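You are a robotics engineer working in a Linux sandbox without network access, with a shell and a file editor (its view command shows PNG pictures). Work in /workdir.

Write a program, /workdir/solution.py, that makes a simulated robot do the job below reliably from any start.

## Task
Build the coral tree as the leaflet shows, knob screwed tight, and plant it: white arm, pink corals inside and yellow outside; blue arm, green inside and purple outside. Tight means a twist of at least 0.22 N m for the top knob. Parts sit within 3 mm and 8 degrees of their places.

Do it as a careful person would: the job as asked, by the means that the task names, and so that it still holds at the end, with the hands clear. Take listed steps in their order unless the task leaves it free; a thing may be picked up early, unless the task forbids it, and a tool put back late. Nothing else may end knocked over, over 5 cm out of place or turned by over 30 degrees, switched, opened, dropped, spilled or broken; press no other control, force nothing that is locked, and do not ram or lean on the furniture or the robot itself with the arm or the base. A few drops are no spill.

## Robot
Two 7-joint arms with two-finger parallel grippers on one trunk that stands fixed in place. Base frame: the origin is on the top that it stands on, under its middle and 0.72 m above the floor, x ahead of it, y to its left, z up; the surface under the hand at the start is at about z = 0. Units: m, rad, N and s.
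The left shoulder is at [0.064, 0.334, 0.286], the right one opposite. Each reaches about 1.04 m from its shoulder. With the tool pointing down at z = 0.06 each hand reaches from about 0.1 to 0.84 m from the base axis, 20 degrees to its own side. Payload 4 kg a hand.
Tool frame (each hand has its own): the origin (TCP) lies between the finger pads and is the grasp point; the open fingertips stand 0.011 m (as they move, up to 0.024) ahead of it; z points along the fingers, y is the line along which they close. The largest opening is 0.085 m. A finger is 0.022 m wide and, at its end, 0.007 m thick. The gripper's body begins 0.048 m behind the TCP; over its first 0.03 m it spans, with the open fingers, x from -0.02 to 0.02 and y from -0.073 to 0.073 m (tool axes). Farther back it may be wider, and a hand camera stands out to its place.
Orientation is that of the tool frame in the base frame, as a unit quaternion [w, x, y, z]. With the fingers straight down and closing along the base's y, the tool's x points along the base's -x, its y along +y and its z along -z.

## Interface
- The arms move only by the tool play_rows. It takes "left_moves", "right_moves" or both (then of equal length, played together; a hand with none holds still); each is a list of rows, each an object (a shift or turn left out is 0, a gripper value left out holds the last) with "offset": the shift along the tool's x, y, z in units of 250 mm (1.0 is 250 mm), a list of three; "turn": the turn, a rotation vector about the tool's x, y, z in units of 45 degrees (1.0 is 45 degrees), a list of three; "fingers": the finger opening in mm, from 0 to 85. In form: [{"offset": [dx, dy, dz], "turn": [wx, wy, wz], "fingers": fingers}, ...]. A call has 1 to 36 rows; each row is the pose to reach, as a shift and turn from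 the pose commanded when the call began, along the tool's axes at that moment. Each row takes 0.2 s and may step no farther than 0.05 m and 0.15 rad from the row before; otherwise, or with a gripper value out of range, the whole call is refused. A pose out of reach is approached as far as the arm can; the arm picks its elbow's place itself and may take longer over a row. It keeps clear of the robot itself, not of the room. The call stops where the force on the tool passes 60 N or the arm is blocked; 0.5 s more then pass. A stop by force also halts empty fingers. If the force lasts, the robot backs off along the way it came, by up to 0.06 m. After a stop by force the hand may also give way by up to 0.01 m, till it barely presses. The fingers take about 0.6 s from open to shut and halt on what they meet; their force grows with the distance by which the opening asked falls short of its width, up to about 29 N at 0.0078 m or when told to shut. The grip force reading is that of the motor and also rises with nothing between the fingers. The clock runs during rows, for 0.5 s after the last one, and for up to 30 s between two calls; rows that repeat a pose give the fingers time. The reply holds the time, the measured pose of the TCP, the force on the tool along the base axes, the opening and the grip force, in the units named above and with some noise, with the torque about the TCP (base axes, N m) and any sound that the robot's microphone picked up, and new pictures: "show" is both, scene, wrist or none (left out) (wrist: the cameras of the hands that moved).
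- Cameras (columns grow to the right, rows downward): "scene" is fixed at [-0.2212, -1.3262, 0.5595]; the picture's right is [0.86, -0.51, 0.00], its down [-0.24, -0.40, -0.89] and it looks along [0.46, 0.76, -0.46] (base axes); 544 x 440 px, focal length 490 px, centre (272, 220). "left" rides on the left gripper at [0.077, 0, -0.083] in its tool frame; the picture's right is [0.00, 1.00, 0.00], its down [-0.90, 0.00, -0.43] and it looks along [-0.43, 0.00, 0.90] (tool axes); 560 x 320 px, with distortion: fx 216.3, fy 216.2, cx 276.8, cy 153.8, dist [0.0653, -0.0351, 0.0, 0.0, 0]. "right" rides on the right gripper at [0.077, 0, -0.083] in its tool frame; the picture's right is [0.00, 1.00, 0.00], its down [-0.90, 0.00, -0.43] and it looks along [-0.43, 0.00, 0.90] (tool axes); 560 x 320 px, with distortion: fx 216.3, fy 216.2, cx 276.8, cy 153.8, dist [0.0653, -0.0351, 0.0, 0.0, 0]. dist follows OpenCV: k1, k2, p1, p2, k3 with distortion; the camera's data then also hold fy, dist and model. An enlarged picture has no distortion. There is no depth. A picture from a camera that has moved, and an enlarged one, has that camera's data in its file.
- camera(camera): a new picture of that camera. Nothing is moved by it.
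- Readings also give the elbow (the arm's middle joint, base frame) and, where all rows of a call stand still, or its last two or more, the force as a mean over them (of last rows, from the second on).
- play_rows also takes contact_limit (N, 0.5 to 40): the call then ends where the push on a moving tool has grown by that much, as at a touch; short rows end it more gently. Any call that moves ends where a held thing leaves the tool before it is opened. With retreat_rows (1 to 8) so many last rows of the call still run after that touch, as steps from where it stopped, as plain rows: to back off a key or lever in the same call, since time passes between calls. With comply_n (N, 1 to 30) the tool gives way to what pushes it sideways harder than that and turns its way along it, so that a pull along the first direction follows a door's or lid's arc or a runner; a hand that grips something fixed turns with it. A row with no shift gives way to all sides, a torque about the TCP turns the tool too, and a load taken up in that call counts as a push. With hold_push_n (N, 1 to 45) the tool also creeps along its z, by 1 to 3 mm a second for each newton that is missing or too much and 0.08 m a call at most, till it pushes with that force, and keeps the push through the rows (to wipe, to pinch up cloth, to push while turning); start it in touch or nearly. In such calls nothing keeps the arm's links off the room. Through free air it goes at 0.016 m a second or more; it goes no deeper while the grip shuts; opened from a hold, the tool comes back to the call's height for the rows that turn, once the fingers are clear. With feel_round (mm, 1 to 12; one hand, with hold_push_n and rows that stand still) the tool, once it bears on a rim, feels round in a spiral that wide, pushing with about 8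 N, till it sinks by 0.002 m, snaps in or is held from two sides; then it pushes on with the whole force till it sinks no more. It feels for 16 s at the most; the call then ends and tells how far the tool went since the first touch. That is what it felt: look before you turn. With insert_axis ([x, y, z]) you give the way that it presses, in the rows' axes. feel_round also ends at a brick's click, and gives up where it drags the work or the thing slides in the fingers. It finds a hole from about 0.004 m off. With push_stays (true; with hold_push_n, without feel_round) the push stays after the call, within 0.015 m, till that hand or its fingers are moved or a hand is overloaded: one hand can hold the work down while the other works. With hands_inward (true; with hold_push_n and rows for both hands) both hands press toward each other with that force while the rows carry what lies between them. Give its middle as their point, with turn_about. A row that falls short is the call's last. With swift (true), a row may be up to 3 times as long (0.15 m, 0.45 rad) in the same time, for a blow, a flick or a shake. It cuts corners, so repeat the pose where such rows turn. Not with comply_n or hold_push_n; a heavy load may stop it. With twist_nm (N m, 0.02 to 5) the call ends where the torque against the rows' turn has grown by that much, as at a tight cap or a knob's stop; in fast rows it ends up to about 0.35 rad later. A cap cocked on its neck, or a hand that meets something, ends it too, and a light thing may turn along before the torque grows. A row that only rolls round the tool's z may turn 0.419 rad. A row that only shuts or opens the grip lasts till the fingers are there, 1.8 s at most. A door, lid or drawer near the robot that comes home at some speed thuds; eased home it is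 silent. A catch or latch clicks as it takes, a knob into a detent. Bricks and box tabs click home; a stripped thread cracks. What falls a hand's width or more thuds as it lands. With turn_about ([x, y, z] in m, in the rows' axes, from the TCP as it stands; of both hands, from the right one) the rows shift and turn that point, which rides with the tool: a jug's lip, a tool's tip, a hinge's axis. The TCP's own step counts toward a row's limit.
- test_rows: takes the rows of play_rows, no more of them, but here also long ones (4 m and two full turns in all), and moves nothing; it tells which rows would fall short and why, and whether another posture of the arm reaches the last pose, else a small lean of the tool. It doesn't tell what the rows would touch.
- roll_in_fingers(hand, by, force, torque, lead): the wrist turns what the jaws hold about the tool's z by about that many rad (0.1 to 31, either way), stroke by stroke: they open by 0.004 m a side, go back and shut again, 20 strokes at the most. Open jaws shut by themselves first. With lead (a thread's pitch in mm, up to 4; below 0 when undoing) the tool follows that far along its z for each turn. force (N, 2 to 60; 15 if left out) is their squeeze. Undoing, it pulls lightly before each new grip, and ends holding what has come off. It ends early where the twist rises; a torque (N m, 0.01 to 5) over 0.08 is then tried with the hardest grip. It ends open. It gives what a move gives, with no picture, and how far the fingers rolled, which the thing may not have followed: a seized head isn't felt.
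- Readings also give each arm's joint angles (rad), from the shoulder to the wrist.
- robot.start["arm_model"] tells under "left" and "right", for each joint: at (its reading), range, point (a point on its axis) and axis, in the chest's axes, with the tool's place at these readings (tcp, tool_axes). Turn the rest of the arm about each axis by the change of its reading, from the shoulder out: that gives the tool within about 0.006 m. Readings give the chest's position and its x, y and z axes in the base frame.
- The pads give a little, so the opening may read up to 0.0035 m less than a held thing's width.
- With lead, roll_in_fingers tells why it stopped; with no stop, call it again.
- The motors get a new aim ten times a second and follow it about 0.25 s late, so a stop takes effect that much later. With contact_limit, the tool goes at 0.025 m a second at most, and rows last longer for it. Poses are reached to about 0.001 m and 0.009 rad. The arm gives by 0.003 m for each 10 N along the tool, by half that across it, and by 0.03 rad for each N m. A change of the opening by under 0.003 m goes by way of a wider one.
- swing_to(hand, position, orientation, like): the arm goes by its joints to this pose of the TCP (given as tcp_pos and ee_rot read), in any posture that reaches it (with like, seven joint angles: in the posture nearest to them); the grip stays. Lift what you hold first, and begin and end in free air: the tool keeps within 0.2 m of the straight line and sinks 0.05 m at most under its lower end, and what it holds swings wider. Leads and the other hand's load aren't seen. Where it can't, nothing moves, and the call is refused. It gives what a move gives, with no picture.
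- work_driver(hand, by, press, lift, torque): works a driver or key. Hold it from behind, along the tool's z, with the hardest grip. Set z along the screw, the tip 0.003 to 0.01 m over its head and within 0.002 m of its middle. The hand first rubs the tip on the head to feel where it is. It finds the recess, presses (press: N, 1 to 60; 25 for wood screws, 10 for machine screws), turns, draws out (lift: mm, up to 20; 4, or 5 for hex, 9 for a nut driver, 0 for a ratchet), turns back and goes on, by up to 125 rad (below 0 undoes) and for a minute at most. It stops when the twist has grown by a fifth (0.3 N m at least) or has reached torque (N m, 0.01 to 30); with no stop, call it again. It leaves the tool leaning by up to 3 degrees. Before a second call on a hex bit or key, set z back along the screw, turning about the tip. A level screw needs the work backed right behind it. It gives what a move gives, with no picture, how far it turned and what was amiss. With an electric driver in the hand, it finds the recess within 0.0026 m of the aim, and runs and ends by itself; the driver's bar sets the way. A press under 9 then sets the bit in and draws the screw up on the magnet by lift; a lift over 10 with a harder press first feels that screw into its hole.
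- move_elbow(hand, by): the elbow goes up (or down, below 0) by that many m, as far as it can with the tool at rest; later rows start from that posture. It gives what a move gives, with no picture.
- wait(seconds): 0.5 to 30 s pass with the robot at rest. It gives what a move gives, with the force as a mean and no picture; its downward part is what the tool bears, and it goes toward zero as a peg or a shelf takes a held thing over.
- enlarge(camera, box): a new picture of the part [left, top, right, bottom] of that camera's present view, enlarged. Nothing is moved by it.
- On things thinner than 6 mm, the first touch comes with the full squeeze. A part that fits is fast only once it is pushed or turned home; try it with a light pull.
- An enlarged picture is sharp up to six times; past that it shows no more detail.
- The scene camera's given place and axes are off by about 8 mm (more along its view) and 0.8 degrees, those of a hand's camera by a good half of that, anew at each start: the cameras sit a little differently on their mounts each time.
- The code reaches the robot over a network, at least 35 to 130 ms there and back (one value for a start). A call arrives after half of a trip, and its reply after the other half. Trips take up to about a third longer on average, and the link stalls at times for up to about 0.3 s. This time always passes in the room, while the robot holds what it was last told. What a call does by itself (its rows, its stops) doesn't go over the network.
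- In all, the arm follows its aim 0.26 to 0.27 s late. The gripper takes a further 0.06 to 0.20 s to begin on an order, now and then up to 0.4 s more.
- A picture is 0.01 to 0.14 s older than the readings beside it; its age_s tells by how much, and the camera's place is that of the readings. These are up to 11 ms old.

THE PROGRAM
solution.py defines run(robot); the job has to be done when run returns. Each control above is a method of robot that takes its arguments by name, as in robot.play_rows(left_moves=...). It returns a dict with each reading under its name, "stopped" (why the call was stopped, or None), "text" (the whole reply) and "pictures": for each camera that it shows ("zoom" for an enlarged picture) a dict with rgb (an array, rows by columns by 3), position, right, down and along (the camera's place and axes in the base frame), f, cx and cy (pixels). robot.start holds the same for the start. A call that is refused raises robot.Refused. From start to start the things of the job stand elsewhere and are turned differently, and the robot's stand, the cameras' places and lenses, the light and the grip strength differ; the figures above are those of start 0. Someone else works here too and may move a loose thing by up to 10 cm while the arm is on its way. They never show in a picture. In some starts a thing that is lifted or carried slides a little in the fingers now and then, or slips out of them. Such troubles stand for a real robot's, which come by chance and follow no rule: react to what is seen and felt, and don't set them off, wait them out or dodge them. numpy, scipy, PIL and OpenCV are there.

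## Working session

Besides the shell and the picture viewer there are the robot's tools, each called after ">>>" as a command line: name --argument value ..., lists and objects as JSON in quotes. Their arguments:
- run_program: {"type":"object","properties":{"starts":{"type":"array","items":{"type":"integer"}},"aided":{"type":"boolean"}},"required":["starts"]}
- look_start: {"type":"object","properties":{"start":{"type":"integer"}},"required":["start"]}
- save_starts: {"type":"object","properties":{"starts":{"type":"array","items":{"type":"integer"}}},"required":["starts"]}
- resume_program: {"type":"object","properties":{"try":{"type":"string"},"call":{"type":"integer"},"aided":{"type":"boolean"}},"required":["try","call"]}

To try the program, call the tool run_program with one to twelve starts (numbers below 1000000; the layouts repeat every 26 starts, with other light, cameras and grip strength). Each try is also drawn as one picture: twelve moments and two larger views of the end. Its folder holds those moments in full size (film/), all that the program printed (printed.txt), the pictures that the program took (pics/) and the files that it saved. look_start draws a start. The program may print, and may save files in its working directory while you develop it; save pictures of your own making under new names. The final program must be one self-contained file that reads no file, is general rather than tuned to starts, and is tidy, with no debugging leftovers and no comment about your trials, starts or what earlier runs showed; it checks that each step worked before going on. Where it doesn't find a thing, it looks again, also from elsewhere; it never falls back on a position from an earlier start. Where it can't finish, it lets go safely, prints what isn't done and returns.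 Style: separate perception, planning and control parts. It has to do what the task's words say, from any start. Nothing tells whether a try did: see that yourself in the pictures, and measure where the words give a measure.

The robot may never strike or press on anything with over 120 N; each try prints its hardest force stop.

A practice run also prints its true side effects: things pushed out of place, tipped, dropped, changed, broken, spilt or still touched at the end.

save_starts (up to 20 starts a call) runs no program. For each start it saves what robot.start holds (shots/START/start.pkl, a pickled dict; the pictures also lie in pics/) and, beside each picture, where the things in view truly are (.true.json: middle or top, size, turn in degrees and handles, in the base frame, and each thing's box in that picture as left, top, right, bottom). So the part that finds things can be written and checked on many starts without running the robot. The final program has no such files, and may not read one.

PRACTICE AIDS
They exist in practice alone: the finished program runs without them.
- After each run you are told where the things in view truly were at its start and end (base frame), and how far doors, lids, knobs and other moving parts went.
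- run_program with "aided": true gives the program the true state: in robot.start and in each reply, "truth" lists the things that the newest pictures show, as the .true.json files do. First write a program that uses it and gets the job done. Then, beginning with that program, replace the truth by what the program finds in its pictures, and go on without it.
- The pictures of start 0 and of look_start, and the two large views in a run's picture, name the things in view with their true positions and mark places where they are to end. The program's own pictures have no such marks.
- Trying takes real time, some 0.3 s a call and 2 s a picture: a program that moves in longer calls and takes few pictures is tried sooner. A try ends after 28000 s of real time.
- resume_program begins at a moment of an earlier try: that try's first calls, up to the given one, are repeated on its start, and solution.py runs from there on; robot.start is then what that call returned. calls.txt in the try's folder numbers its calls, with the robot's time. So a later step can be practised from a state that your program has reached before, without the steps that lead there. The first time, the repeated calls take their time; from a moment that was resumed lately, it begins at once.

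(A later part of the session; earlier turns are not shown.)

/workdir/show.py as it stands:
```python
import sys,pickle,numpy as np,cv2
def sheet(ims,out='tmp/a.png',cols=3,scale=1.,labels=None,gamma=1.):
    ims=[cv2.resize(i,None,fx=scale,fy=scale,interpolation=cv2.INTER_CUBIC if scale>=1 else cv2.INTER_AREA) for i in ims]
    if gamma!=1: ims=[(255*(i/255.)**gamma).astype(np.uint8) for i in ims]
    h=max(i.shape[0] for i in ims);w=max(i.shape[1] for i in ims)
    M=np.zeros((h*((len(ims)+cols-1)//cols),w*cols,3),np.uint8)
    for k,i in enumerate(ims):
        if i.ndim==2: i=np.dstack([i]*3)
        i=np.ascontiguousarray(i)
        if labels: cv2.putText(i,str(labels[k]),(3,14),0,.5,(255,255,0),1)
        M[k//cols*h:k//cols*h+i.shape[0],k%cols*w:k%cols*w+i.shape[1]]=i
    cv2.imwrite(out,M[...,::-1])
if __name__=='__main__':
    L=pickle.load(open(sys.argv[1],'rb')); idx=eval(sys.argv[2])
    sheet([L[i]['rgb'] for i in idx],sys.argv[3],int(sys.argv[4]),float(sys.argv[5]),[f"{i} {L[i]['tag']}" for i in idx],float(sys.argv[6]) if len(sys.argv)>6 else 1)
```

View /workdir/tmp/a.png

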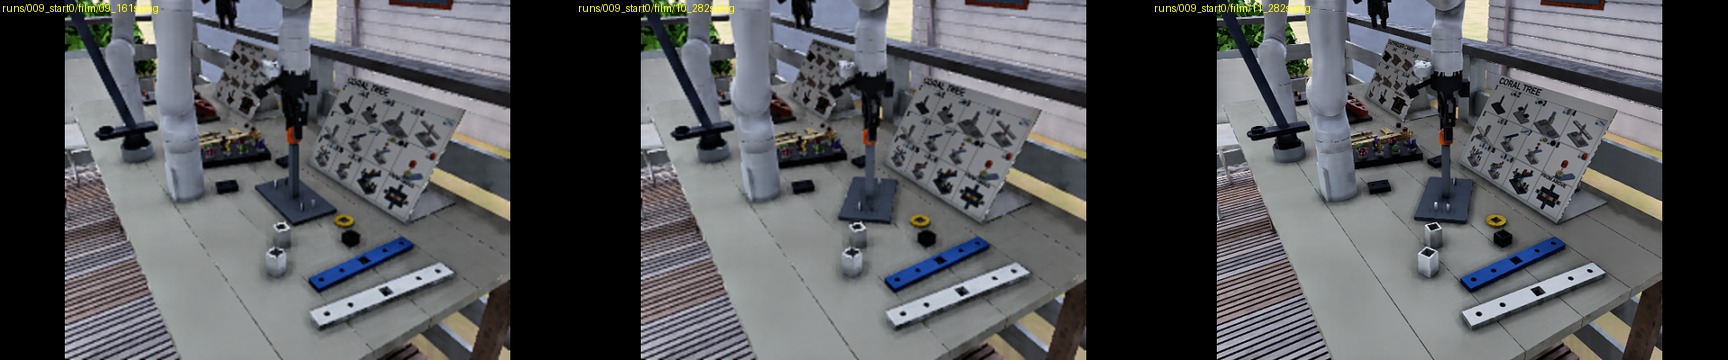

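```bash
mkdir -p /workdir/src; cd /workdir; cat > src/1_geometry.py <<'E'
"""Builds the coral tree as its leaflet shows, screws the knob tight and plants the corals.

The file has six parts: geometry, the kit, perception, planning, control and the job itself.
Poses are 4 x 4 matrices in the base frame unless said otherwise; units are m, rad, N and N m.
"""
import itertools
from dataclasses import dataclass, field

import cv2
import numpy as np
from scipy.optimize import least_squares
from scipy.spatial.transform import Rotation

# ======================================================================================
# Geometry
# ======================================================================================

X, Y, Z = np.eye(3)
DEGREE = np.pi / 180


def frame(position=(0, 0, 0), rotation=None):
    pose = np.eye(4)
    pose[:3, 3] = position
    if rotation is not None:
        pose[:3, :3] = rotation
    return pose


def shift(x=0.0, y=0.0, z=0.0):
    return frame((x, y, z))


def turn(vector):
    return frame(rotation=cv2.Rodrigues(np.asarray(vector, float))[0])


def twist(six):
    """The pose given by a shift and a rotation vector."""
    return frame(six[:3]) @ turn(six[3:])


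def on_table(x, y, yaw=0.0, z=0.0):
    return twist((x, y, z, 0, 0, yaw))


def inverse(pose):
    return frame(-pose[:3, 3] @ pose[:3, :3], pose[:3, :3].T)


def apply(pose, points):
    return np.asarray(points) @ pose[:3, :3].T + pose[:3, 3]


def rotation_vector(pose):
    return Rotation.from_matrix(pose[:3, :3]).as_rotvec()


def distance(a, b):
    return float(np.linalg.norm(a[:3, 3] - b[:3, 3]))


def angle(a, b):
    return float(np.arccos(np.clip((np.sum(a[:3, :3] * b[:3, :3]) - 1) / 2, -1, 1)))


def between(a, b, share):
    step = inverse(a) @ b
    return a @ twist(np.r_[step[:3, 3], rotation_vector(step)] * share)


def pointing_down(yaw, tilt=0.0):
    """Tool axes with the fingers down; a positive tilt brings the camera over the fingertips."""
    return turn(Z * yaw) @ turn(Y * (np.pi + tilt))


def ring(radius, z, x=0.0, y=0.0, corners=24):
    a = np.arange(corners) * 2 * np.pi / corners
    return np.c_[x + radius * np.cos(a), y + radius * np.sin(a), np.full(corners, z)]


def rectangle(length, width, z):
    return np.array([(a * length / 2, b * width / 2, z) for a, b in ((1, 1), (-1, 1), (-1, -1), (1, -1))])


def ball(centre, radius):
    k = np.arange(160) + 0.5
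    z = 1 - k / 80
    flat = np.sqrt(1 - z * z)
    return np.add(centre, radius * np.c_[flat * np.cos(2.39996 * k), flat * np.sin(2.39996 * k), z])


class Solid:
    """A box or an upright cylinder, kept as ten planes so that many are tested at once."""

    NORMALS = np.vstack([ring(1, 0, corners=8), Z, -Z])

    def __init__(self, pose, size, is_round=False):
        self.pose, self.size, self.is_round = pose, np.array(size, float), is_round
        reach = np.abs(self.NORMALS) @ self.size / 2
        if is_round:
            reach[:8] = self.size[0] / 2
        normals = self.NORMALS @ pose[:3, :3].T
        self.planes = np.c_[normals, -reach - normals @ pose[:3, 3]].astype(np.float32)
        half = np.abs(pose[:3, :3]) @ self.size / 2
        self.low, self.high = pose[:3, 3] - half, pose[:3, 3] + half

    def moved(self, pose):
        return Solid(pose @ self.pose, self.size, self.is_round)

    def gap(self, points):
        """A lower bound of each point's distance; below zero inside."""
        flat = np.reshape(points, (-1, 3)).astype(np.float32)
        return (self.planes[:, :3] @ flat.T + self.planes[:, 3:]).max(0).reshape(np.shape(points)[:-1])

    def spheres(self, largest=0.010):
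        """Rows of (x, y, z, radius) that fill the solid."""
        radius = min(largest, self.size.min() / 2)
        room = self.size / 2 - radius
        axes = [np.linspace(-r, r, int(np.ceil(2 * r / (1.6 * radius) - 1e-6)) + 1) for r in room]
        centres = np.array(list(itertools.product(*axes)))
        if self.is_round:
            out = np.linalg.norm(centres[:, :2], axis=1, keepdims=True)
            centres[:, :2] *= np.minimum(1, room[0] / (out + 1e-9))
        return np.c_[apply(self.pose, centres), np.full(len(centres), radius)]


def block(xs, ys, zs):
    spans = np.array([xs, ys, zs], float)
    return Solid(frame(spans.mean(1)), np.ptp(spans, axis=1))


def slab(length, width, foot, top, x=0.0, y=0.0, is_round=False):
    return Solid(shift(x, y, (foot + top) / 2), (length, width, top - foot), is_round)


def cylinder(diameter, foot, top, x=0.0, y=0.0):
    return slab(diameter, diameter, foot, top, x, y, is_round=True)


def hidden(eye, points, solids, margin=0.0):
    """For each point, whether one of the solids, grown by the margin, stands between it and the eye."""
    if not solids or not len(points):
        return np.zeros(len(points), bool)
    planes = np.array([s.planes for s in solids], float)
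    at_eye = (planes[..., :3] @ eye + planes[..., 3] - margin)[..., None]
    slope = planes[..., :3] @ (points - eye).T + 1e-12
    crossing = -at_eye / slope
    enter = np.where(slope < 0, crossing, 0).max(1)
    leave = np.where(slope > 0, crossing, 1).min(1)
    return (np.maximum(enter, 0) < np.minimum(leave, 0.985)).any(0)

E
cat > src/2_kit.py <<'E'

# ======================================================================================
# The kit, the leaflet's steps and the shape of the hand
# ======================================================================================


@dataclass(eq=False)
class Contour:
    """A convex shape whose outline shows in a picture: the cue is higher inside than outside."""
    corners: np.ndarray
    cue: str
    facing: np.ndarray = None       # set for a flat shape, which is seen from this side only
    is_hole: bool = False


@dataclass(eq=False)
class Kind:
    """A kind of thing. Its frame lies in the middle of its body's underside, x along the long side."""
    name: str
    size: tuple                     # of the body, which is what the fingers hold
    colour: str
    contours: list
    fits: int = 2                   # in how many turns about z it fits its seat; 0 for any
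    is_round: bool = False
    extras: list = field(default_factory=list)      # solids besides the body
    peg: float = 0.0                # length of the peg under the body

    def __post_init__(self):
        self.solids = [slab(*self.size[:2], 0, self.size[2], is_round=self.is_round)] + self.extras
        self.middle = Z * self.size[2] / 2
        self.radius = max(np.linalg.norm(c.corners - self.middle, axis=1).max() for c in self.contours)


def through_holes(height, square=True, round_at=(), radius=0.0055):
    holes = []
    for z, facing in ((height, Z), (0.0, -Z)):
        shapes = [rectangle(0.021, 0.021, z)] * square + [ring(radius, z, x) for x in round_at]
        holes += [Contour(shape, "dark", facing, is_hole=True) for shape in shapes]
    return holes


def bright_part(name, size, colour, fits, round_at=(), is_round=False):
    """A part whose top face stands out from its shaded sides."""
    faces = [Contour(ring(size[0] / 2, z, corners=36) if is_round else rectangle(*size[:2], z), colour, facing)
             for z, facing in ((size[2], Z), (0.0, -Z))]
    return Kind(name, size, colour, faces + through_holes(size[2], True, round_at), fits, is_round)


def dark_part(name, size, fits, holes):
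    """A part of which the silhouette stands out."""
    corners = np.vstack([rectangle(size[0] - 0.0006, size[1] - 0.0006, z) for z in (0.0003, size[2] - 0.0003)])
    return Kind(name, size, "dark", [Contour(corners, "dark")] + holes, fits)


def coral(colour, height, limbs):
    """A grey disc with a peg below and coloured limbs above, each (start, end, radius) in mm."""
    contours = [Contour(np.vstack([ball(a, r), ball(b, r)]) / 1000, colour) for a, b, r in limbs]
    contours.append(Contour(np.vstack([ring(0.0137, 0.0005), ring(0.0137, 0.0075)]), "white"))
    return Kind(colour + " coral", (0.028, 0.028, 0.008), colour, contours, 0, True,
                [cylinder(0.027, 0.010, height), cylinder(0.010, -0.016, 0)], peg=0.016)


PLATE_TOP, POST_TOP, STUD_TOP, PIN_TOP = 0.012, 0.168, 0.185, 0.033
PINS = [(x, y) for x in (-0.072, 0.072) for y in (-0.016, 0.016)]
TRAY_HOLES = [shift(x, y, 0.022) for x in (-0.081, -0.027, 0.027, 0.081) for y in (-0.028, 0.028)]

STAND = Kind("stand", (0.22, 0.13, PLATE_TOP), "slate",
             [Contour(rectangle(0.219, 0.129, PLATE_TOP - 0.0003), "slate", Z)],
             extras=[slab(0.02, 0.02, 0, POST_TOP), cylinder(0.009, POST_TOP, STUD_TOP)]
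             + [cylinder(0.009, 0, PIN_TOP, x, y) for x, y in PINS])
TRAY = dark_part("tray", (0.22, 0.11, 0.022), 2, [])
WEIGHT = dark_part("ballast weight", (0.06, 0.048, 0.016), 2, through_holes(0.016, False, (-0.016, 0.016), 0.005))
SHORT_COLLAR = dark_part("short collar", (0.03, 0.03, 0.025), 4, through_holes(0.025))
LONG_COLLAR = bright_part("long collar", (0.03, 0.03, 0.05), "white", 4)
WHITE_ARM = bright_part("white arm", (0.31, 0.036, 0.012), "white", 2, (-0.13, -0.08, 0.08, 0.13))
BLUE_ARM = bright_part("blue arm", (0.26, 0.036, 0.012), "blue", 2, (-0.11, -0.06, 0.06, 0.11))
TAG = bright_part("number tag", (0.048, 0.048, 0.008), "yellow", 4, is_round=True)
KNOB = Kind("top knob", (0.036, 0.036, 0.035), "orange",
            [Contour(np.vstack([ring(0.0177, 0.0), ring(0.0177, 0.026), ring(0.011, 0.035)]), "orange")], 0, True)
PINK = coral("pink", 0.038, [((0, 0, 21), (0, 0, 24), 13.5)])
GREEN = coral("green", 0.030, [((0, 0, 17), (0, 0, 18), 12)])
YELLOW = coral("yellow", 0.053, [((0, 0, 8), (0, 0, 50), 3)])
PURPLE = coral("purple", 0.045, [((0, 0, 8), (0, 0, 40), 8)])

E
cat > src/3_perception.py <<'E'

# ======================================================================================
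# Perception
# ======================================================================================

# For each cue: its weights on red, green and blue, and the relative step at a clear edge.
CUES = {
    "white": ((0.33, 0.34, 0.33), 0.22),
    "dark": ((-0.33, -0.34, -0.33), 0.45),
    "slate": ((-1, 0, 1), 0.14),
    "blue": ((-1, 0, 1), 0.5),
    "yellow": ((0.5, 0.5, -1), 0.4),
    "orange": ((1, -0.7, -0.3), 0.5),
    "pink": ((0.8, -1, 0.2), 0.25),
    "green": ((-0.5, 1, -0.5), 0.25),
    "purple": ((0.4, -1, 0.6), 0.25),
}


class Camera:
    """What has been learnt of a hand's camera: its true seat on its mount, and its colour cast."""

    def __init__(self):
        self.error = np.zeros(6)
        self.gains = np.ones(3, np.float32)
        self.is_calibrated = False


class View:
    """An undistorted picture of a hand's camera."""

    def __init__(self, picture, camera, tool, hand_solids):
        self.camera, self.tool, self.hand_solids = camera, tool, hand_solids
        self.raw = picture["rgb"]
        self.given = camera_place(picture)
        self.focal, self.centre = picture["f"], np.array([picture["cx"], picture["cy"]])
        self.size = np.array(self.raw.shape[1::-1])
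        self._images = {}
        self.refresh()

    def refresh(self):
        """Takes over the camera's newest calibration."""
        self.pose = self.given @ twist(self.camera.error)
        self.eye = self.pose[:3, 3]
        self.rgb = self.raw.astype(np.float32) * self.camera.gains
        self._images.clear()

    def project(self, points, pose=None):
        pose = self.pose if pose is None else pose
        local = (points - pose[:3, 3]) @ pose[:3, :3]
        return self.centre + self.focal * local[..., :2] / np.maximum(local[..., 2:], 1e-3)

    def scale(self, point):
        """Pixels for each metre at that point."""
        return self.focal / max((point - self.eye) @ self.pose[:3, 2], 0.02)

    def contains(self, pixels, border=3):
        return ((pixels >= border) & (pixels < self.size - 1 - border)).all(-1)

    def cue(self, name, blur=0.7):
        key = (name, round(blur, 1))
        if key not in self._images:
            self._images[key] = cv2.GaussianBlur(self.rgb @ np.float32(CUES[name][0]), (0, 0), key[1])
        return self._images[key]

    def steps(self, name, blur):
        """The cue's gradient, scaled so that a clear edge has a length of one."""
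        key = (name, round(blur, 1), "steps")
        if key not in self._images:
            cue = self.cue(name, blur)
            gradient = np.dstack([cv2.Sobel(cue, -1, 1, 0), cv2.Sobel(cue, -1, 0, 1)]) / 8
            gain = 2.2 * np.hypot(blur, 1.0) / CUES[name][1] / (self.cue("white", blur) + 15)
            self._images[key] = (gradient * gain[..., None]).astype(np.float32)
        return self._images[key]

    def mask(self, solids):
        """The pixels that these solids cover."""
        mask = np.zeros(self.raw.shape[:2], np.uint8)
        for solid in solids:
            corners = apply(solid.pose, np.vstack([rectangle(1, 1, z) for z in (-0.5, 0.5)]) * solid.size)
            if ((corners - self.eye) @ self.pose[:3, 2]).min() > 0.005:
                cv2.fillConvexPoly(mask, cv2.convexHull(self.project(corners).astype(np.int32)), 1)
        return mask > 0

    def table_colour(self):
        """The commonest colour that is not dark, which is that of the table in a wide view."""
        if "table" not in self._images:
            pixels = self.rgb[~self.mask(self.hand_solids)][::7]
            light = pixels.mean(1)
            low, high = np.percentile(light, (40, 80))
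            self._images["table"] = np.median(pixels[(light >= low) & (light <= high)], axis=0)
        return self._images["table"]

    def likeness(self, colour):
        """For each pixel, from 0 to 1, how well it goes with that colour."""
        def ramp(value, low, high):
            return np.clip((value - low) / (high - low), 0, 1)

        def over(a, b):
            return (a - b) / (a + b + 12)

        r, g, b = cv2.split(self.rgb)
        light = (r + g + b) / self.table_colour().sum()
        rules = {
            "white": lambda: ramp(light, 0.3, 1.3) * ramp(abs(over(r, b)), 0.3, 0.15),
            "dark": lambda: ramp(light, 0.8, 0.4),
            "slate": lambda: ramp(over(b, r), 0.04, 0.1) * ramp(over(b, r), 0.4, 0.3) * ramp(light, 0.2, 0.35),
            "blue": lambda: ramp(over(b, r), 0.25, 0.4) * ramp(over(g, r), 0.05, 0.15),
            "yellow": lambda: ramp(over(g, b), 0.16, 0.3) * ramp(over(r, g), 0.3, 0.2) * ramp(over(r, g), -0.06, 0),
            "orange": lambda: ramp(over(r, g), 0.2, 0.35) * ramp(over(g, b), 0.0, 0.12),
            "pink": lambda: ramp(over(r, g), 0.08, 0.16) * ramp(over(b, g), 0.0, 0.05) * ramp(over(r, b), -0.03, 0.03),
            "green": lambda: ramp(over(g, r), 0.04, 0.1) * ramp(over(g, b), 0.04, 0.12),
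            "purple": lambda: ramp(over(b, g), 0.18, 0.3) * ramp(over(r, g), 0.02, 0.08) * ramp(over(b, r), 0.05, 0.15),
        }
        return rules[colour]().astype(np.float32)


def camera_place(picture):
    axes = np.array([picture["right"], picture["down"], picture["along"]]).T
    return frame(picture["position"], Rotation.from_matrix(axes).as_matrix())


def sample(image, pixels):
    """The image's values at a two-dimensional array of pixel positions."""
    return cv2.remap(image, pixels.astype(np.float32), None, cv2.INTER_LINEAR, borderMode=cv2.BORDER_REPLICATE)


def outline(view, kind, pose, blockers, count=160):
    """Points on the kind's contours that the view would show, in the kind's frame.

    Gives the points, their inward normals in the picture, their contours' numbers, and the share in sight.
    """
    eye = apply(inverse(pose), view.eye)
    loops = []
    for number, contour in enumerate(kind.contours):
        sight = eye - contour.corners.mean(0)
        if contour.facing is None or sight @ contour.facing > 0.15 * np.linalg.norm(sight):
            pixels = view.project(apply(pose, contour.corners))
            order = cv2.convexHull(pixels.astype(np.float32), returnPoints=False)[:, 0]
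            order = np.r_[order, order[0]]
            along = np.r_[0, np.cumsum(np.linalg.norm(np.diff(pixels[order], axis=0), axis=1) + 1e-9)]
            loops.append((number, contour.corners[order], pixels[order], along))
    spacing = np.clip(sum(loop[3][-1] for loop in loops) / count, 1.5, 10)
    points, normals, numbers = [np.zeros((0, 3))], [np.zeros((0, 2))], [np.zeros(0, int)]
    for number, corners, pixels, along in loops:
        n = int(np.clip(along[-1] / spacing, 8, 600))
        at = (np.arange(n) + 0.5) * along[-1] / n
        side = np.searchsorted(along, at) - 1
        length = np.diff(along)[side, None]
        points.append(corners[side] + (corners[side + 1] - corners[side]) * (at - along[side])[:, None] / length)
        normals.append((pixels[side + 1] - pixels[side])[:, ::-1] * (-1, 1) / length)
        numbers.append(np.full(n, number))
    points, normals, numbers = map(np.concatenate, (points, normals, numbers))
    placed = apply(pose, points)
    seen = view.contains(view.project(placed))
    seen[seen] = ~hidden(view.eye, placed[seen], view.hand_solids + list(blockers), 0.0015)
    return points[seen], normals[seen], numbers[seen], seen.mean() if len(seen) else 0.0


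@dataclass(eq=False)
class Edges:
    """Edges found in a view, each with the point of the kind's contours that it belongs to."""
    view: View
    points: np.ndarray
    normals: np.ndarray
    numbers: np.ndarray
    pixels: np.ndarray
    strength: np.ndarray
    in_sight: float

    def misses(self, pose, camera_pose=None):
        """By how many pixels each point lies inside its edge."""
        return ((self.view.project(apply(pose, self.points), camera_pose) - self.pixels) * self.normals).sum(1)


def find_edges(view, kind, pose, blockers, reach):
    """Looks across each contour, `reach` to either side, for the step in the contour's cue."""
    points, normals, numbers, in_sight = outline(view, kind, pose, blockers)
    pixels = view.project(apply(pose, points))
    strength = np.zeros(len(points))
    span = max(2.0, reach * view.scale(apply(pose, kind.middle)))
    offsets = np.arange(-np.ceil(span) - 2.5, np.ceil(span) + 2.6, 0.5)
    for number in np.unique(numbers):
        cue, mine = kind.contours[number].cue, numbers == number
        lines = pixels[mine, None] + normals[mine, None] * offsets[:, None]
        aside = normals[mine, None, ::-1] * (1.2, -1.2)
        profile = sum(sample(view.cue(cue), lines + k * aside) for k in (-1, 0, 1)) / 3
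        light = sample(view.cue("white"), lines)[:, 5:-5]
        slope = profile[:, 6:-2] - profile[:, 2:-6]
        before, here, after = slope[:, :-2], slope[:, 1:-1], slope[:, 2:]
        contrast = (profile[:, 10:] - profile[:, :-10]) / (light + 15) / CUES[cue][1]
        contrast = np.where((here >= before) & (here > after) & (here > 0), contrast, 0)
        best = np.argmax(contrast * np.exp(-(offsets[5:-5] / span) ** 2), axis=1)
        at = (np.arange(len(best)), best)
        fine = 0.25 * (after[at] - before[at]) / np.maximum(2 * here[at] - before[at] - after[at], 1e-6)
        pixels[mine] += normals[mine] * (offsets[5:-5][best] + np.clip(fine, -0.25, 0.25))[:, None]
        strength[mine] = np.clip((contrast[at] - 0.2) / 0.6, 0, 1)
    return Edges(view, points, normals, numbers, pixels, strength, in_sight)


@dataclass(eq=False)
class Sighting:
    pose: np.ndarray
    quality: float          # the share of the contours in sight that lies on edges
    edges: list

    @property
    def in_sight(self):
        return max(e.in_sight for e in self.edges)


PLANAR = (0.02, 0.02, 0, 0, 0, 0.5)


def refine(views, kind, pose, blockers=(), plane=None, freedom=PLANAR, reaches=(0.003, 0.0015, 0.001)):
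    """Fits the kind's contours to the edges near them.

    `freedom` tells how far the thing may shift along and turn about the axes of `plane`, by default the table's.
    """
    plane = frame(apply(pose, kind.middle)) if plane is None else plane
    moves = np.diag(freedom)[np.nonzero(freedom)]
    local = inverse(plane) @ pose
    amounts = np.zeros(len(moves))
    scales = [view.scale(plane[:3, 3]) for view in views]
    tolerances = [max(0.7, 0.0003 * scale) for scale in scales]
    for reach in reaches:
        edges = [find_edges(view, kind, pose, blockers, reach) for view in views]
        strength = np.concatenate([e.strength for e in edges])

        def misses(values):
            moved = plane @ twist(values @ moves) @ local
            return np.concatenate([e.misses(moved) / t for e, t in zip(edges, tolerances)])

        for softness in (reach / 0.0007, 1.5, 1.0):
            now = misses(amounts)
            slopes = np.array([(misses(amounts + d) - now) / 1e-3 for d in np.eye(len(moves)) * 1e-3])
            weighted = slopes * strength / (1 + (now / softness) ** 2)
            amounts -= np.linalg.solve(weighted @ slopes.T + 10 * np.eye(len(moves)), weighted @ now + 10 * amounts)
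        pose = plane @ twist(amounts @ moves) @ local
    quality = np.mean(strength * np.exp(-(misses(amounts) / 2) ** 2)) if len(strength) >= 12 else 0.0
    return Sighting(pose, float(quality), edges)


def search(view, kind, pose, spread, turns, blockers=(), plane=None):
    """The pose that suits the view best among shifts of up to `spread` in the plane and those turns in it."""
    plane = frame(apply(pose, kind.middle)) if plane is None else plane
    scale = view.scale(plane[:3, 3])
    step = max(spread / 8, 0.001, 1.2 / scale)
    line = np.arange(-np.ceil(spread / step), np.ceil(spread / step) + 1) * step
    shifts = np.array(list(itertools.product(line, line))) @ plane[:3, :2].T
    best = (-np.inf, pose)
    for by in turns:
        turned = plane @ turn(Z * by) @ inverse(plane) @ pose
        points, normals, numbers, _ = outline(view, kind, turned, blockers, 80)
        total = np.zeros(len(shifts))
        for number in np.unique(numbers):
            mine = numbers == number
            pixels = view.project(apply(turned, points[mine]) + shifts[:, None])
            steps = sample(view.steps(kind.contours[number].cue, max(0.7, 0.45 * step * scale)), pixels)
            across = (steps * normals[mine]).sum(-1)
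            along = abs(steps[..., 0] * normals[mine, 1] - steps[..., 1] * normals[mine, 0])
            total += (np.tanh(np.maximum(across - 0.5 * along, 0) * 0.8) * view.contains(pixels)).sum(1)
        score = total / (len(points) + 5) - 0.02 * np.linalg.norm(shifts, axis=1) / spread
        if score.max() > best[0]:
            best = (score.max(), frame(shifts[score.argmax()]) @ turned)
    return best[1]


def turns_within(kind, limit):
    """Turns of up to `limit` to either side, close enough to each other for a search."""
    n = int(np.ceil(limit / min(0.003 / kind.radius, 0.12)))
    return sorted(np.linspace(-limit, limit, 2 * n + 1), key=abs)


def locate(view, kind, pose, blockers=(), spread=0.010, swivel=0.1, plane=None):
    """Finds a thing that is near that pose."""
    rough = search(view, kind, pose, spread, turns_within(kind, swivel), blockers, plane)
    return refine([view], kind, rough, blockers, plane)


def colour_share(view, kind, pose):
    """How well the pixels within the kind's outline go with its colour."""
    inside = np.zeros(view.raw.shape[:2], np.uint8)
    eye = apply(inverse(pose), view.eye)
    for contour in kind.contours:
        faces_us = contour.facing is None or (eye - contour.corners[0]) @ contour.facing > 0
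        if faces_us and (contour.is_hole or contour.cue == kind.colour):
            hull = cv2.convexHull(np.round(view.project(apply(pose, contour.corners))).astype(np.int32))
            cv2.fillConvexPoly(inside, hull, 0 if contour.is_hole else 1)
    inside = (inside > 0) & ~view.mask(view.hand_solids)
    return float(view.likeness(kind.colour)[inside].mean()) if inside.any() else 0.0


def table_map(view, image, height, cell, blockers=()):
    """The image as seen from straight above, for things of that height: (map, where it is valid, cell places)."""
    xs = np.arange(-0.12, 0.66, cell)
    ys = view.eye[1] + np.arange(-0.66, 0.66, cell)
    places = np.dstack(np.meshgrid(xs, ys) + (np.full((len(ys), len(xs)), height),))
    pixels = view.project(places)
    valid = view.contains(pixels) & (sample(view.mask(view.hand_solids + list(blockers)).astype(np.float32), pixels) == 0)
    left, top, width, rows = cv2.boundingRect(valid.astype(np.uint8))
    part = np.s_[top:top + max(rows, 1), left:left + max(width, 1)]
    return sample(image, pixels[part]), valid[part], places[part]


def stencil(kind, pose, cell):
    """A filter that answers to the kind's colour within its outline from above, and not around it or in its holes."""
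    half = int((kind.radius + 0.012) / cell)
    body, holes = np.zeros((2, 2 * half + 1, 2 * half + 1), np.uint8)
    for contour in kind.contours:
        if contour.is_hole or contour.cue == kind.colour:
            corners = (apply(pose, contour.corners) - apply(pose, kind.middle))[:, :2] / cell + half
            cv2.fillConvexPoly(holes if contour.is_hole else body,
                               cv2.convexHull(np.round(corners * 16).astype(np.int32)), 1, shift=4)
    holes = cv2.erode(holes, np.ones((2, 2), np.uint8)) * (kind.colour != "dark")
    around = cv2.dilate(body, np.ones((2 * int(0.008 / cell) + 1,) * 2, np.uint8)) - body
    face = body * (1 - holes)
    hole_weight = 0.6 if holes.sum() > 4 else 0.0
    return (face / face.sum() - hole_weight * holes / max(holes.sum(), 1)
            - (1 - hole_weight) * around / around.sum()).astype(np.float32)


def detect(view, kind, blockers=(), rest=np.eye(4), most=5):
    """Sightings of the kind anywhere in a wide view, lying on the table in the pose `rest` turned about z."""
    cell = 0.002 if kind.radius < 0.05 else 0.004
    middle = apply(rest, kind.middle)
    height = kind.solids[0].moved(rest).high[2] if kind.contours[0].facing is not None else middle[2]
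    likeness, valid, places = table_map(view, view.likeness(kind.colour), height, cell, blockers)
    if valid.sum() < 100:
        return []
    likeness = np.where(valid, likeness, np.median(likeness[valid]))
    period = 2 * np.pi / (kind.fits or 24) if rest[2, 2] > 0.99 else 2 * np.pi
    yaws = np.linspace(0, period, int(np.ceil(period / min(0.012 / kind.radius, 0.27))), endpoint=False)
    answers = np.array([cv2.filter2D(likeness, -1, stencil(kind, turn(Z * yaw) @ rest, cell),
                                     borderType=cv2.BORDER_REPLICATE) for yaw in yaws])
    best = answers.max(0) * valid
    sightings = []
    for _ in range(most):
        at = np.unravel_index(best.argmax(), best.shape)
        if best[at] < 0.15:
            break
        best[np.linalg.norm(places - places[at], axis=2) < max(0.02, kind.size[1] / 2)] = 0
        pose = on_table(*places[at][:2], yaws[answers[:, at[0], at[1]].argmax()]) @ shift(*-middle[:2]) @ rest
        swivel = np.pi / 4 if kind is TAG else period / len(yaws)
        seen = locate(view, kind, pose, blockers, 3 * cell, swivel)
        seen.quality *= min(1.0, colour_share(view, kind, seen.pose) / 0.55) * min(1.0, seen.in_sight / 0.7)
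        sightings.append(seen)
    return sorted(sightings, key=lambda s: -s.quality)


def calibrate(camera, groups):
    """Finds the camera's seat on its mount from things seen in several views; each group is one thing's sightings.

    Gives the things' poses, and for each sighting how far its edges lie off.
    """
    starts = [max(group, key=lambda s: s.quality).pose for group in groups]
    expected = np.array([0.004, 0.004, 0.008, 0.008, 0.008, 0.008])

    def poses_of(values):
        return [pose @ on_table(*own[:3]) for pose, own in zip(starts, values[6:].reshape(-1, 4))]

    def misses(values):
        seat, rows = twist(values[:6]), []
        for group, pose, swell in zip(groups, poses_of(values), values[9::4]):
            for sighting in group:
                edges = sighting.edges[0]
                off = edges.misses(pose, edges.view.given @ seat) / edges.view.scale(pose[:3, 3]) + swell
                rows.append(off[edges.strength > 0.6])
        return rows

    def costs(values):
        return np.concatenate([np.concatenate(misses(values)) / 0.0004, values[:6] / expected, values[9::4] / 0.0003])

    guess = np.r_[camera.error, np.zeros(4 * len(groups))]
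    values = least_squares(costs, guess, loss="soft_l1", x_scale=1e-3, max_nfev=40).x
    camera.error = values[:6]
    return poses_of(values), [np.percentile(abs(row), 70) for row in misses(values)]

E
cat > build.py <<'E'
import glob,sys
src=''.join(open(f).read() for f in sorted(glob.glob('/workdir/src/[0-9]_*.py'))).rstrip('\n')+'\n'
open('/workdir/core.py','w').write(src)
for extra in sys.argv[1:]:
    src+='\n\n'+open(extra).read()
open('/workdir/solution.py','w').write(src)
E
cat >> src/2_kit.py <<'E'

def fingertip(opening):
    """How far the fingertips stand ahead of the TCP: they move on an arc."""
    return 0.05715 * np.sqrt(1 - ((opening / 2 - 0.0052) / 0.05715) ** 2) - 0.0327


def hand_shape(opening):
    """The hand in the tool frame, as three lists of solids: fingers, knuckles, and all behind them."""
    half, tip = opening / 2, fingertip(opening)
    fingers, knuckles = [], []
    for side in (-1, 1):
        fingers += [block((-0.011, 0.011), side * np.add(half, (0, 0.007)), (tip - 0.038, tip)),
                    block((-0.009, 0.009), side * np.add(half, (0.005, 0.0145)), (tip - 0.038, tip - 0.008))]
        knuckles += [block((-0.019, 0.019), side * np.add(half, (0, 0.034)), (tip - 0.054, tip - 0.036)),
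                     block((-0.020, 0.020), (side * 0.3 * half, side * min(half + 0.046, 0.075)), (-0.056, tip - 0.050))]
    behind = [block((-0.020, 0.020), (-0.073, 0.073), (-0.100, -0.048)),        # body
              block((-0.055, -0.031), (-0.013, 0.013), (-0.126, -0.084)),       # cable socket
              block((0.067, 0.102), (-0.014, 0.014), (-0.119, -0.083)),         # hand camera
              block((0.036, 0.072), (-0.010, 0.010), (-0.128, -0.098)),         # its stalk
              block((0.038, 0.081), (-0.047, 0.047), (-0.178, -0.142)),         # housing on the wrist
              cylinder(0.080, -0.150, -0.086)]                                  # coupling
    return fingers, knuckles, behind

E
python3 build.py; cat > dev.py <<'E'
import pickle,time,json,glob,sys
from core import *
from show import sheet
np.set_printoptions(precision=2,suppress=True,linewidth=200)
NOM=frame((.077,0,-.083),Rotation.from_matrix(np.array([[0,1,0],[-.9023,0,-.4311],[-.4311,0,.9023]]).T).as_matrix())
def mkview(p,cam):
    tool=camera_place(p)@inverse(NOM); f,k,b=hand_shape(p['opening'])
    return View(p,cam,tool,[s.moved(tool) for s in f+k])
def draw(view,items,scale=1):
    im=cv2.resize(view.raw,None,fx=scale,fy=scale,interpolation=cv2.INTER_CUBIC)
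    for name,s in items:
        for e in s.edges:
            if e.view is not view or not len(e.points): continue
            uv=view.project(apply(s.pose,e.points))
            for u,w in zip(uv,e.strength*(abs(e.misses(s.pose))<1.5)):
                u=np.round((u+.5)*scale-.5).astype(int)
                if 0<=u[1]<im.shape[0] and 0<=u[0]<im.shape[1]: im[u[1],u[0]]=(0,255,0) if w>.5 else (255,0,0)
            cv2.putText(im,'%s%.2f'%(name,s.quality),tuple((uv.mean(0)*scale).astype(int)+(8,-8)),0,.4,(255,0,255),1)
    return im
KINDS=[STAND,TRAY,WEIGHT,SHORT_COLLAR,LONG_COLLAR,WHITE_ARM,BLUE_ARM,TAG,KNOB]
E
cat > t1.py <<'E'
from dev import *
ims=[]
for s,idx in ((7,[6,7]),(8,[2,9]),(13,[7,9]),(22,[6,5])):
    L=pickle.load(open(f'runs/007_start{s}/log.pkl','rb'))
    for i in idx:
        p=L[i]
        if 'dist' in p:
            K=np.array([[p['f'],0,p['cx']],[0,p['f'],p['cy']],[0,0,1]]); p['rgb']=cv2.undistort(p['rgb'],K,p['dist'])
        cam=Camera(); v=mkview(p,cam); c=v.table_colour(); cam.gains=c.mean()/c; v.refresh()
        items=[];t=time.time()
        for k in KINDS: items+=[(k.name[:2],x) for x in detect(v,k) if x.quality>.3]
        print(s,i,round(time.time()-t,1),[(n,round(x.quality,2)) for n,x in items])
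        ims.append(draw(v,items,1.6))
sheet(ims,cols=2)
E
python3 t1.py
```

```text
7 6 1.8 [('st', 1.0), ('st', 0.5), ('st', 0.46), ('tr', 0.52), ('tr', 0.43), ('tr', 0.31), ('ba', 0.45), ('ba', 0.4), ('ba', np.float64(0.38)), ('ba', 0.3), ('sh', 0.65), ('sh', np.float64(0.45)), ('lo', 0.82), ('lo', 0.69), ('lo', 0.53), ('lo', 0.41), ('lo', 0.39), ('wh', 0.96), ('bl', 0.95), ('bl', 0.58), ('bl', 0.42), ('bl', np.float64(0.4)), ('bl', 0.39), ('nu', 0.98), ('to', 0.95), ('to', 0.94), ('to', 0.72)]
7 7 1.5 [('st', 0.92), ('st', 0.47), ('st', 0.43), ('tr', np.float64(0.45)), ('tr', 0.44), ('tr', np.float64(0.4)), ('tr', np.float64(0.32)), ('ba', 0.44), ('ba', 0.41), ('ba', np.float64(0.4)), ('ba', 0.37), ('sh', 0.82), ('sh', np.float64(0.42)), ('sh', np.float64(0.32)), ('lo', 0.99), ('lo', 0.89), ('lo', 0.45), ('lo', 0.34), ('wh', 0.98), ('bl', 0.98), ('bl', np.float64(0.7)), ('bl', np.float64(0.61)), ('bl', np.float64(0.45)), ('bl', 0.4), ('nu', 0.98), ('to', 0.93), ('to', 0.56)]
8 2 1.7 [('st', 0.93), ('st', 0.46), ('st', 0.41), ('tr', 0.72), ('tr', 0.35), ('ba', 0.86), ('ba', 0.38), ('ba', np.float64(0.35)), ('ba', 0.34), ('ba', 0.33), ('sh', 0.77), ('sh', np.float64(0.62)), ('sh', np.float64(0.47)), ('sh', np.float64(0.45)), ('lo', 0.58), ('lo', np.float64(0.4)), ('lo', 0.36), ('wh', 0.93), ('bl', 0.93), ('bl', 0.93), ('bl', 0.57), ('bl', np.float64(0.45)), ('nu', 0.96), ('to', 0.76)]
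8 9 1.5 [('st', np.float64(0.69)), ('st', 0.34), ('tr', np.float64(0.49)), ('ba', 0.4), ('ba', 0.35), ('ba', 0.33), ('sh', 0.46), ('sh', 0.35), ('sh', 0.32), ('sh', 0.31), ('lo', np.float64(0.46)), ('lo', 0.38), ('lo', 0.32), ('wh', 0.83), ('wh', np.float64(0.59)), ('wh', np.float64(0.43)), ('bl', 0.85), ('bl', 0.58), ('bl', 0.57), ('bl', np.float64(0.44)), ('bl', 0.36), ('nu', 0.94)]
13 7 1.5 [('st', 0.68), ('st', 0.39), ('st', 0.38), ('st', 0.37), ('tr', 0.56), ('tr', np.float64(0.41)), ('ba', np.float64(0.43)), ('ba', 0.36), ('ba', 0.31), ('sh', 0.78), ('sh', np.float64(0.36)), ('lo', 0.89), ('lo', 0.4), ('lo', 0.37), ('wh', 0.87), ('bl', 0.88), ('bl', 0.71), ('bl', np.float64(0.53)), ('bl', np.float64(0.45)), ('bl', np.float64(0.42)), ('nu', 0.96), ('to', 0.77), ('to', 0.39)]
13 9 1.3 [('st', 0.68), ('st', 0.38), ('st', 0.37), ('tr', 0.62), ('tr', 0.47), ('tr', np.float64(0.32)), ('ba', 0.5), ('ba', 0.43), ('ba', 0.41), ('ba', 0.4), ('sh', 0.39), ('sh', 0.36), ('sh', 0.32), ('lo', 0.34), ('lo', 0.32), ('nu', 0.94), ('to', 0.97)]
22 6 1.7 [('st', 0.98), ('st', 0.48), ('st', 0.48), ('tr', 0.71), ('tr', 0.38), ('tr', 0.36), ('tr', 0.33), ('ba', 0.57), ('ba', 0.46), ('ba', 0.42), ('ba', 0.41), ('ba', 0.33), ('sh', 0.3), ('lo', 0.74), ('lo', 0.54), ('lo', 0.51), ('lo', 0.34), ('lo', 0.34), ('wh', 0.95), ('bl', 0.94), ('bl', 0.94), ('bl', 0.63), ('bl', np.float64(0.43)), ('bl', 0.3), ('nu', 0.95), ('to', 0.94), ('to', 0.93)]
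22 5 1.5 [('st', 0.98), ('st', np.float64(0.68)), ('st', 0.44), ('tr', 0.57), ('tr', 0.39), ('ba', 0.36), ('ba', 0.3), ('sh', 0.32), ('lo', 0.87), ('lo', 0.38), ('lo', 0.31), ('wh', 0.95), ('bl', 0.96), ('bl', 0.92), ('bl', 0.46), ('bl', np.float64(0.44)), ('bl', 0.39), ('nu', 0.96)]
```

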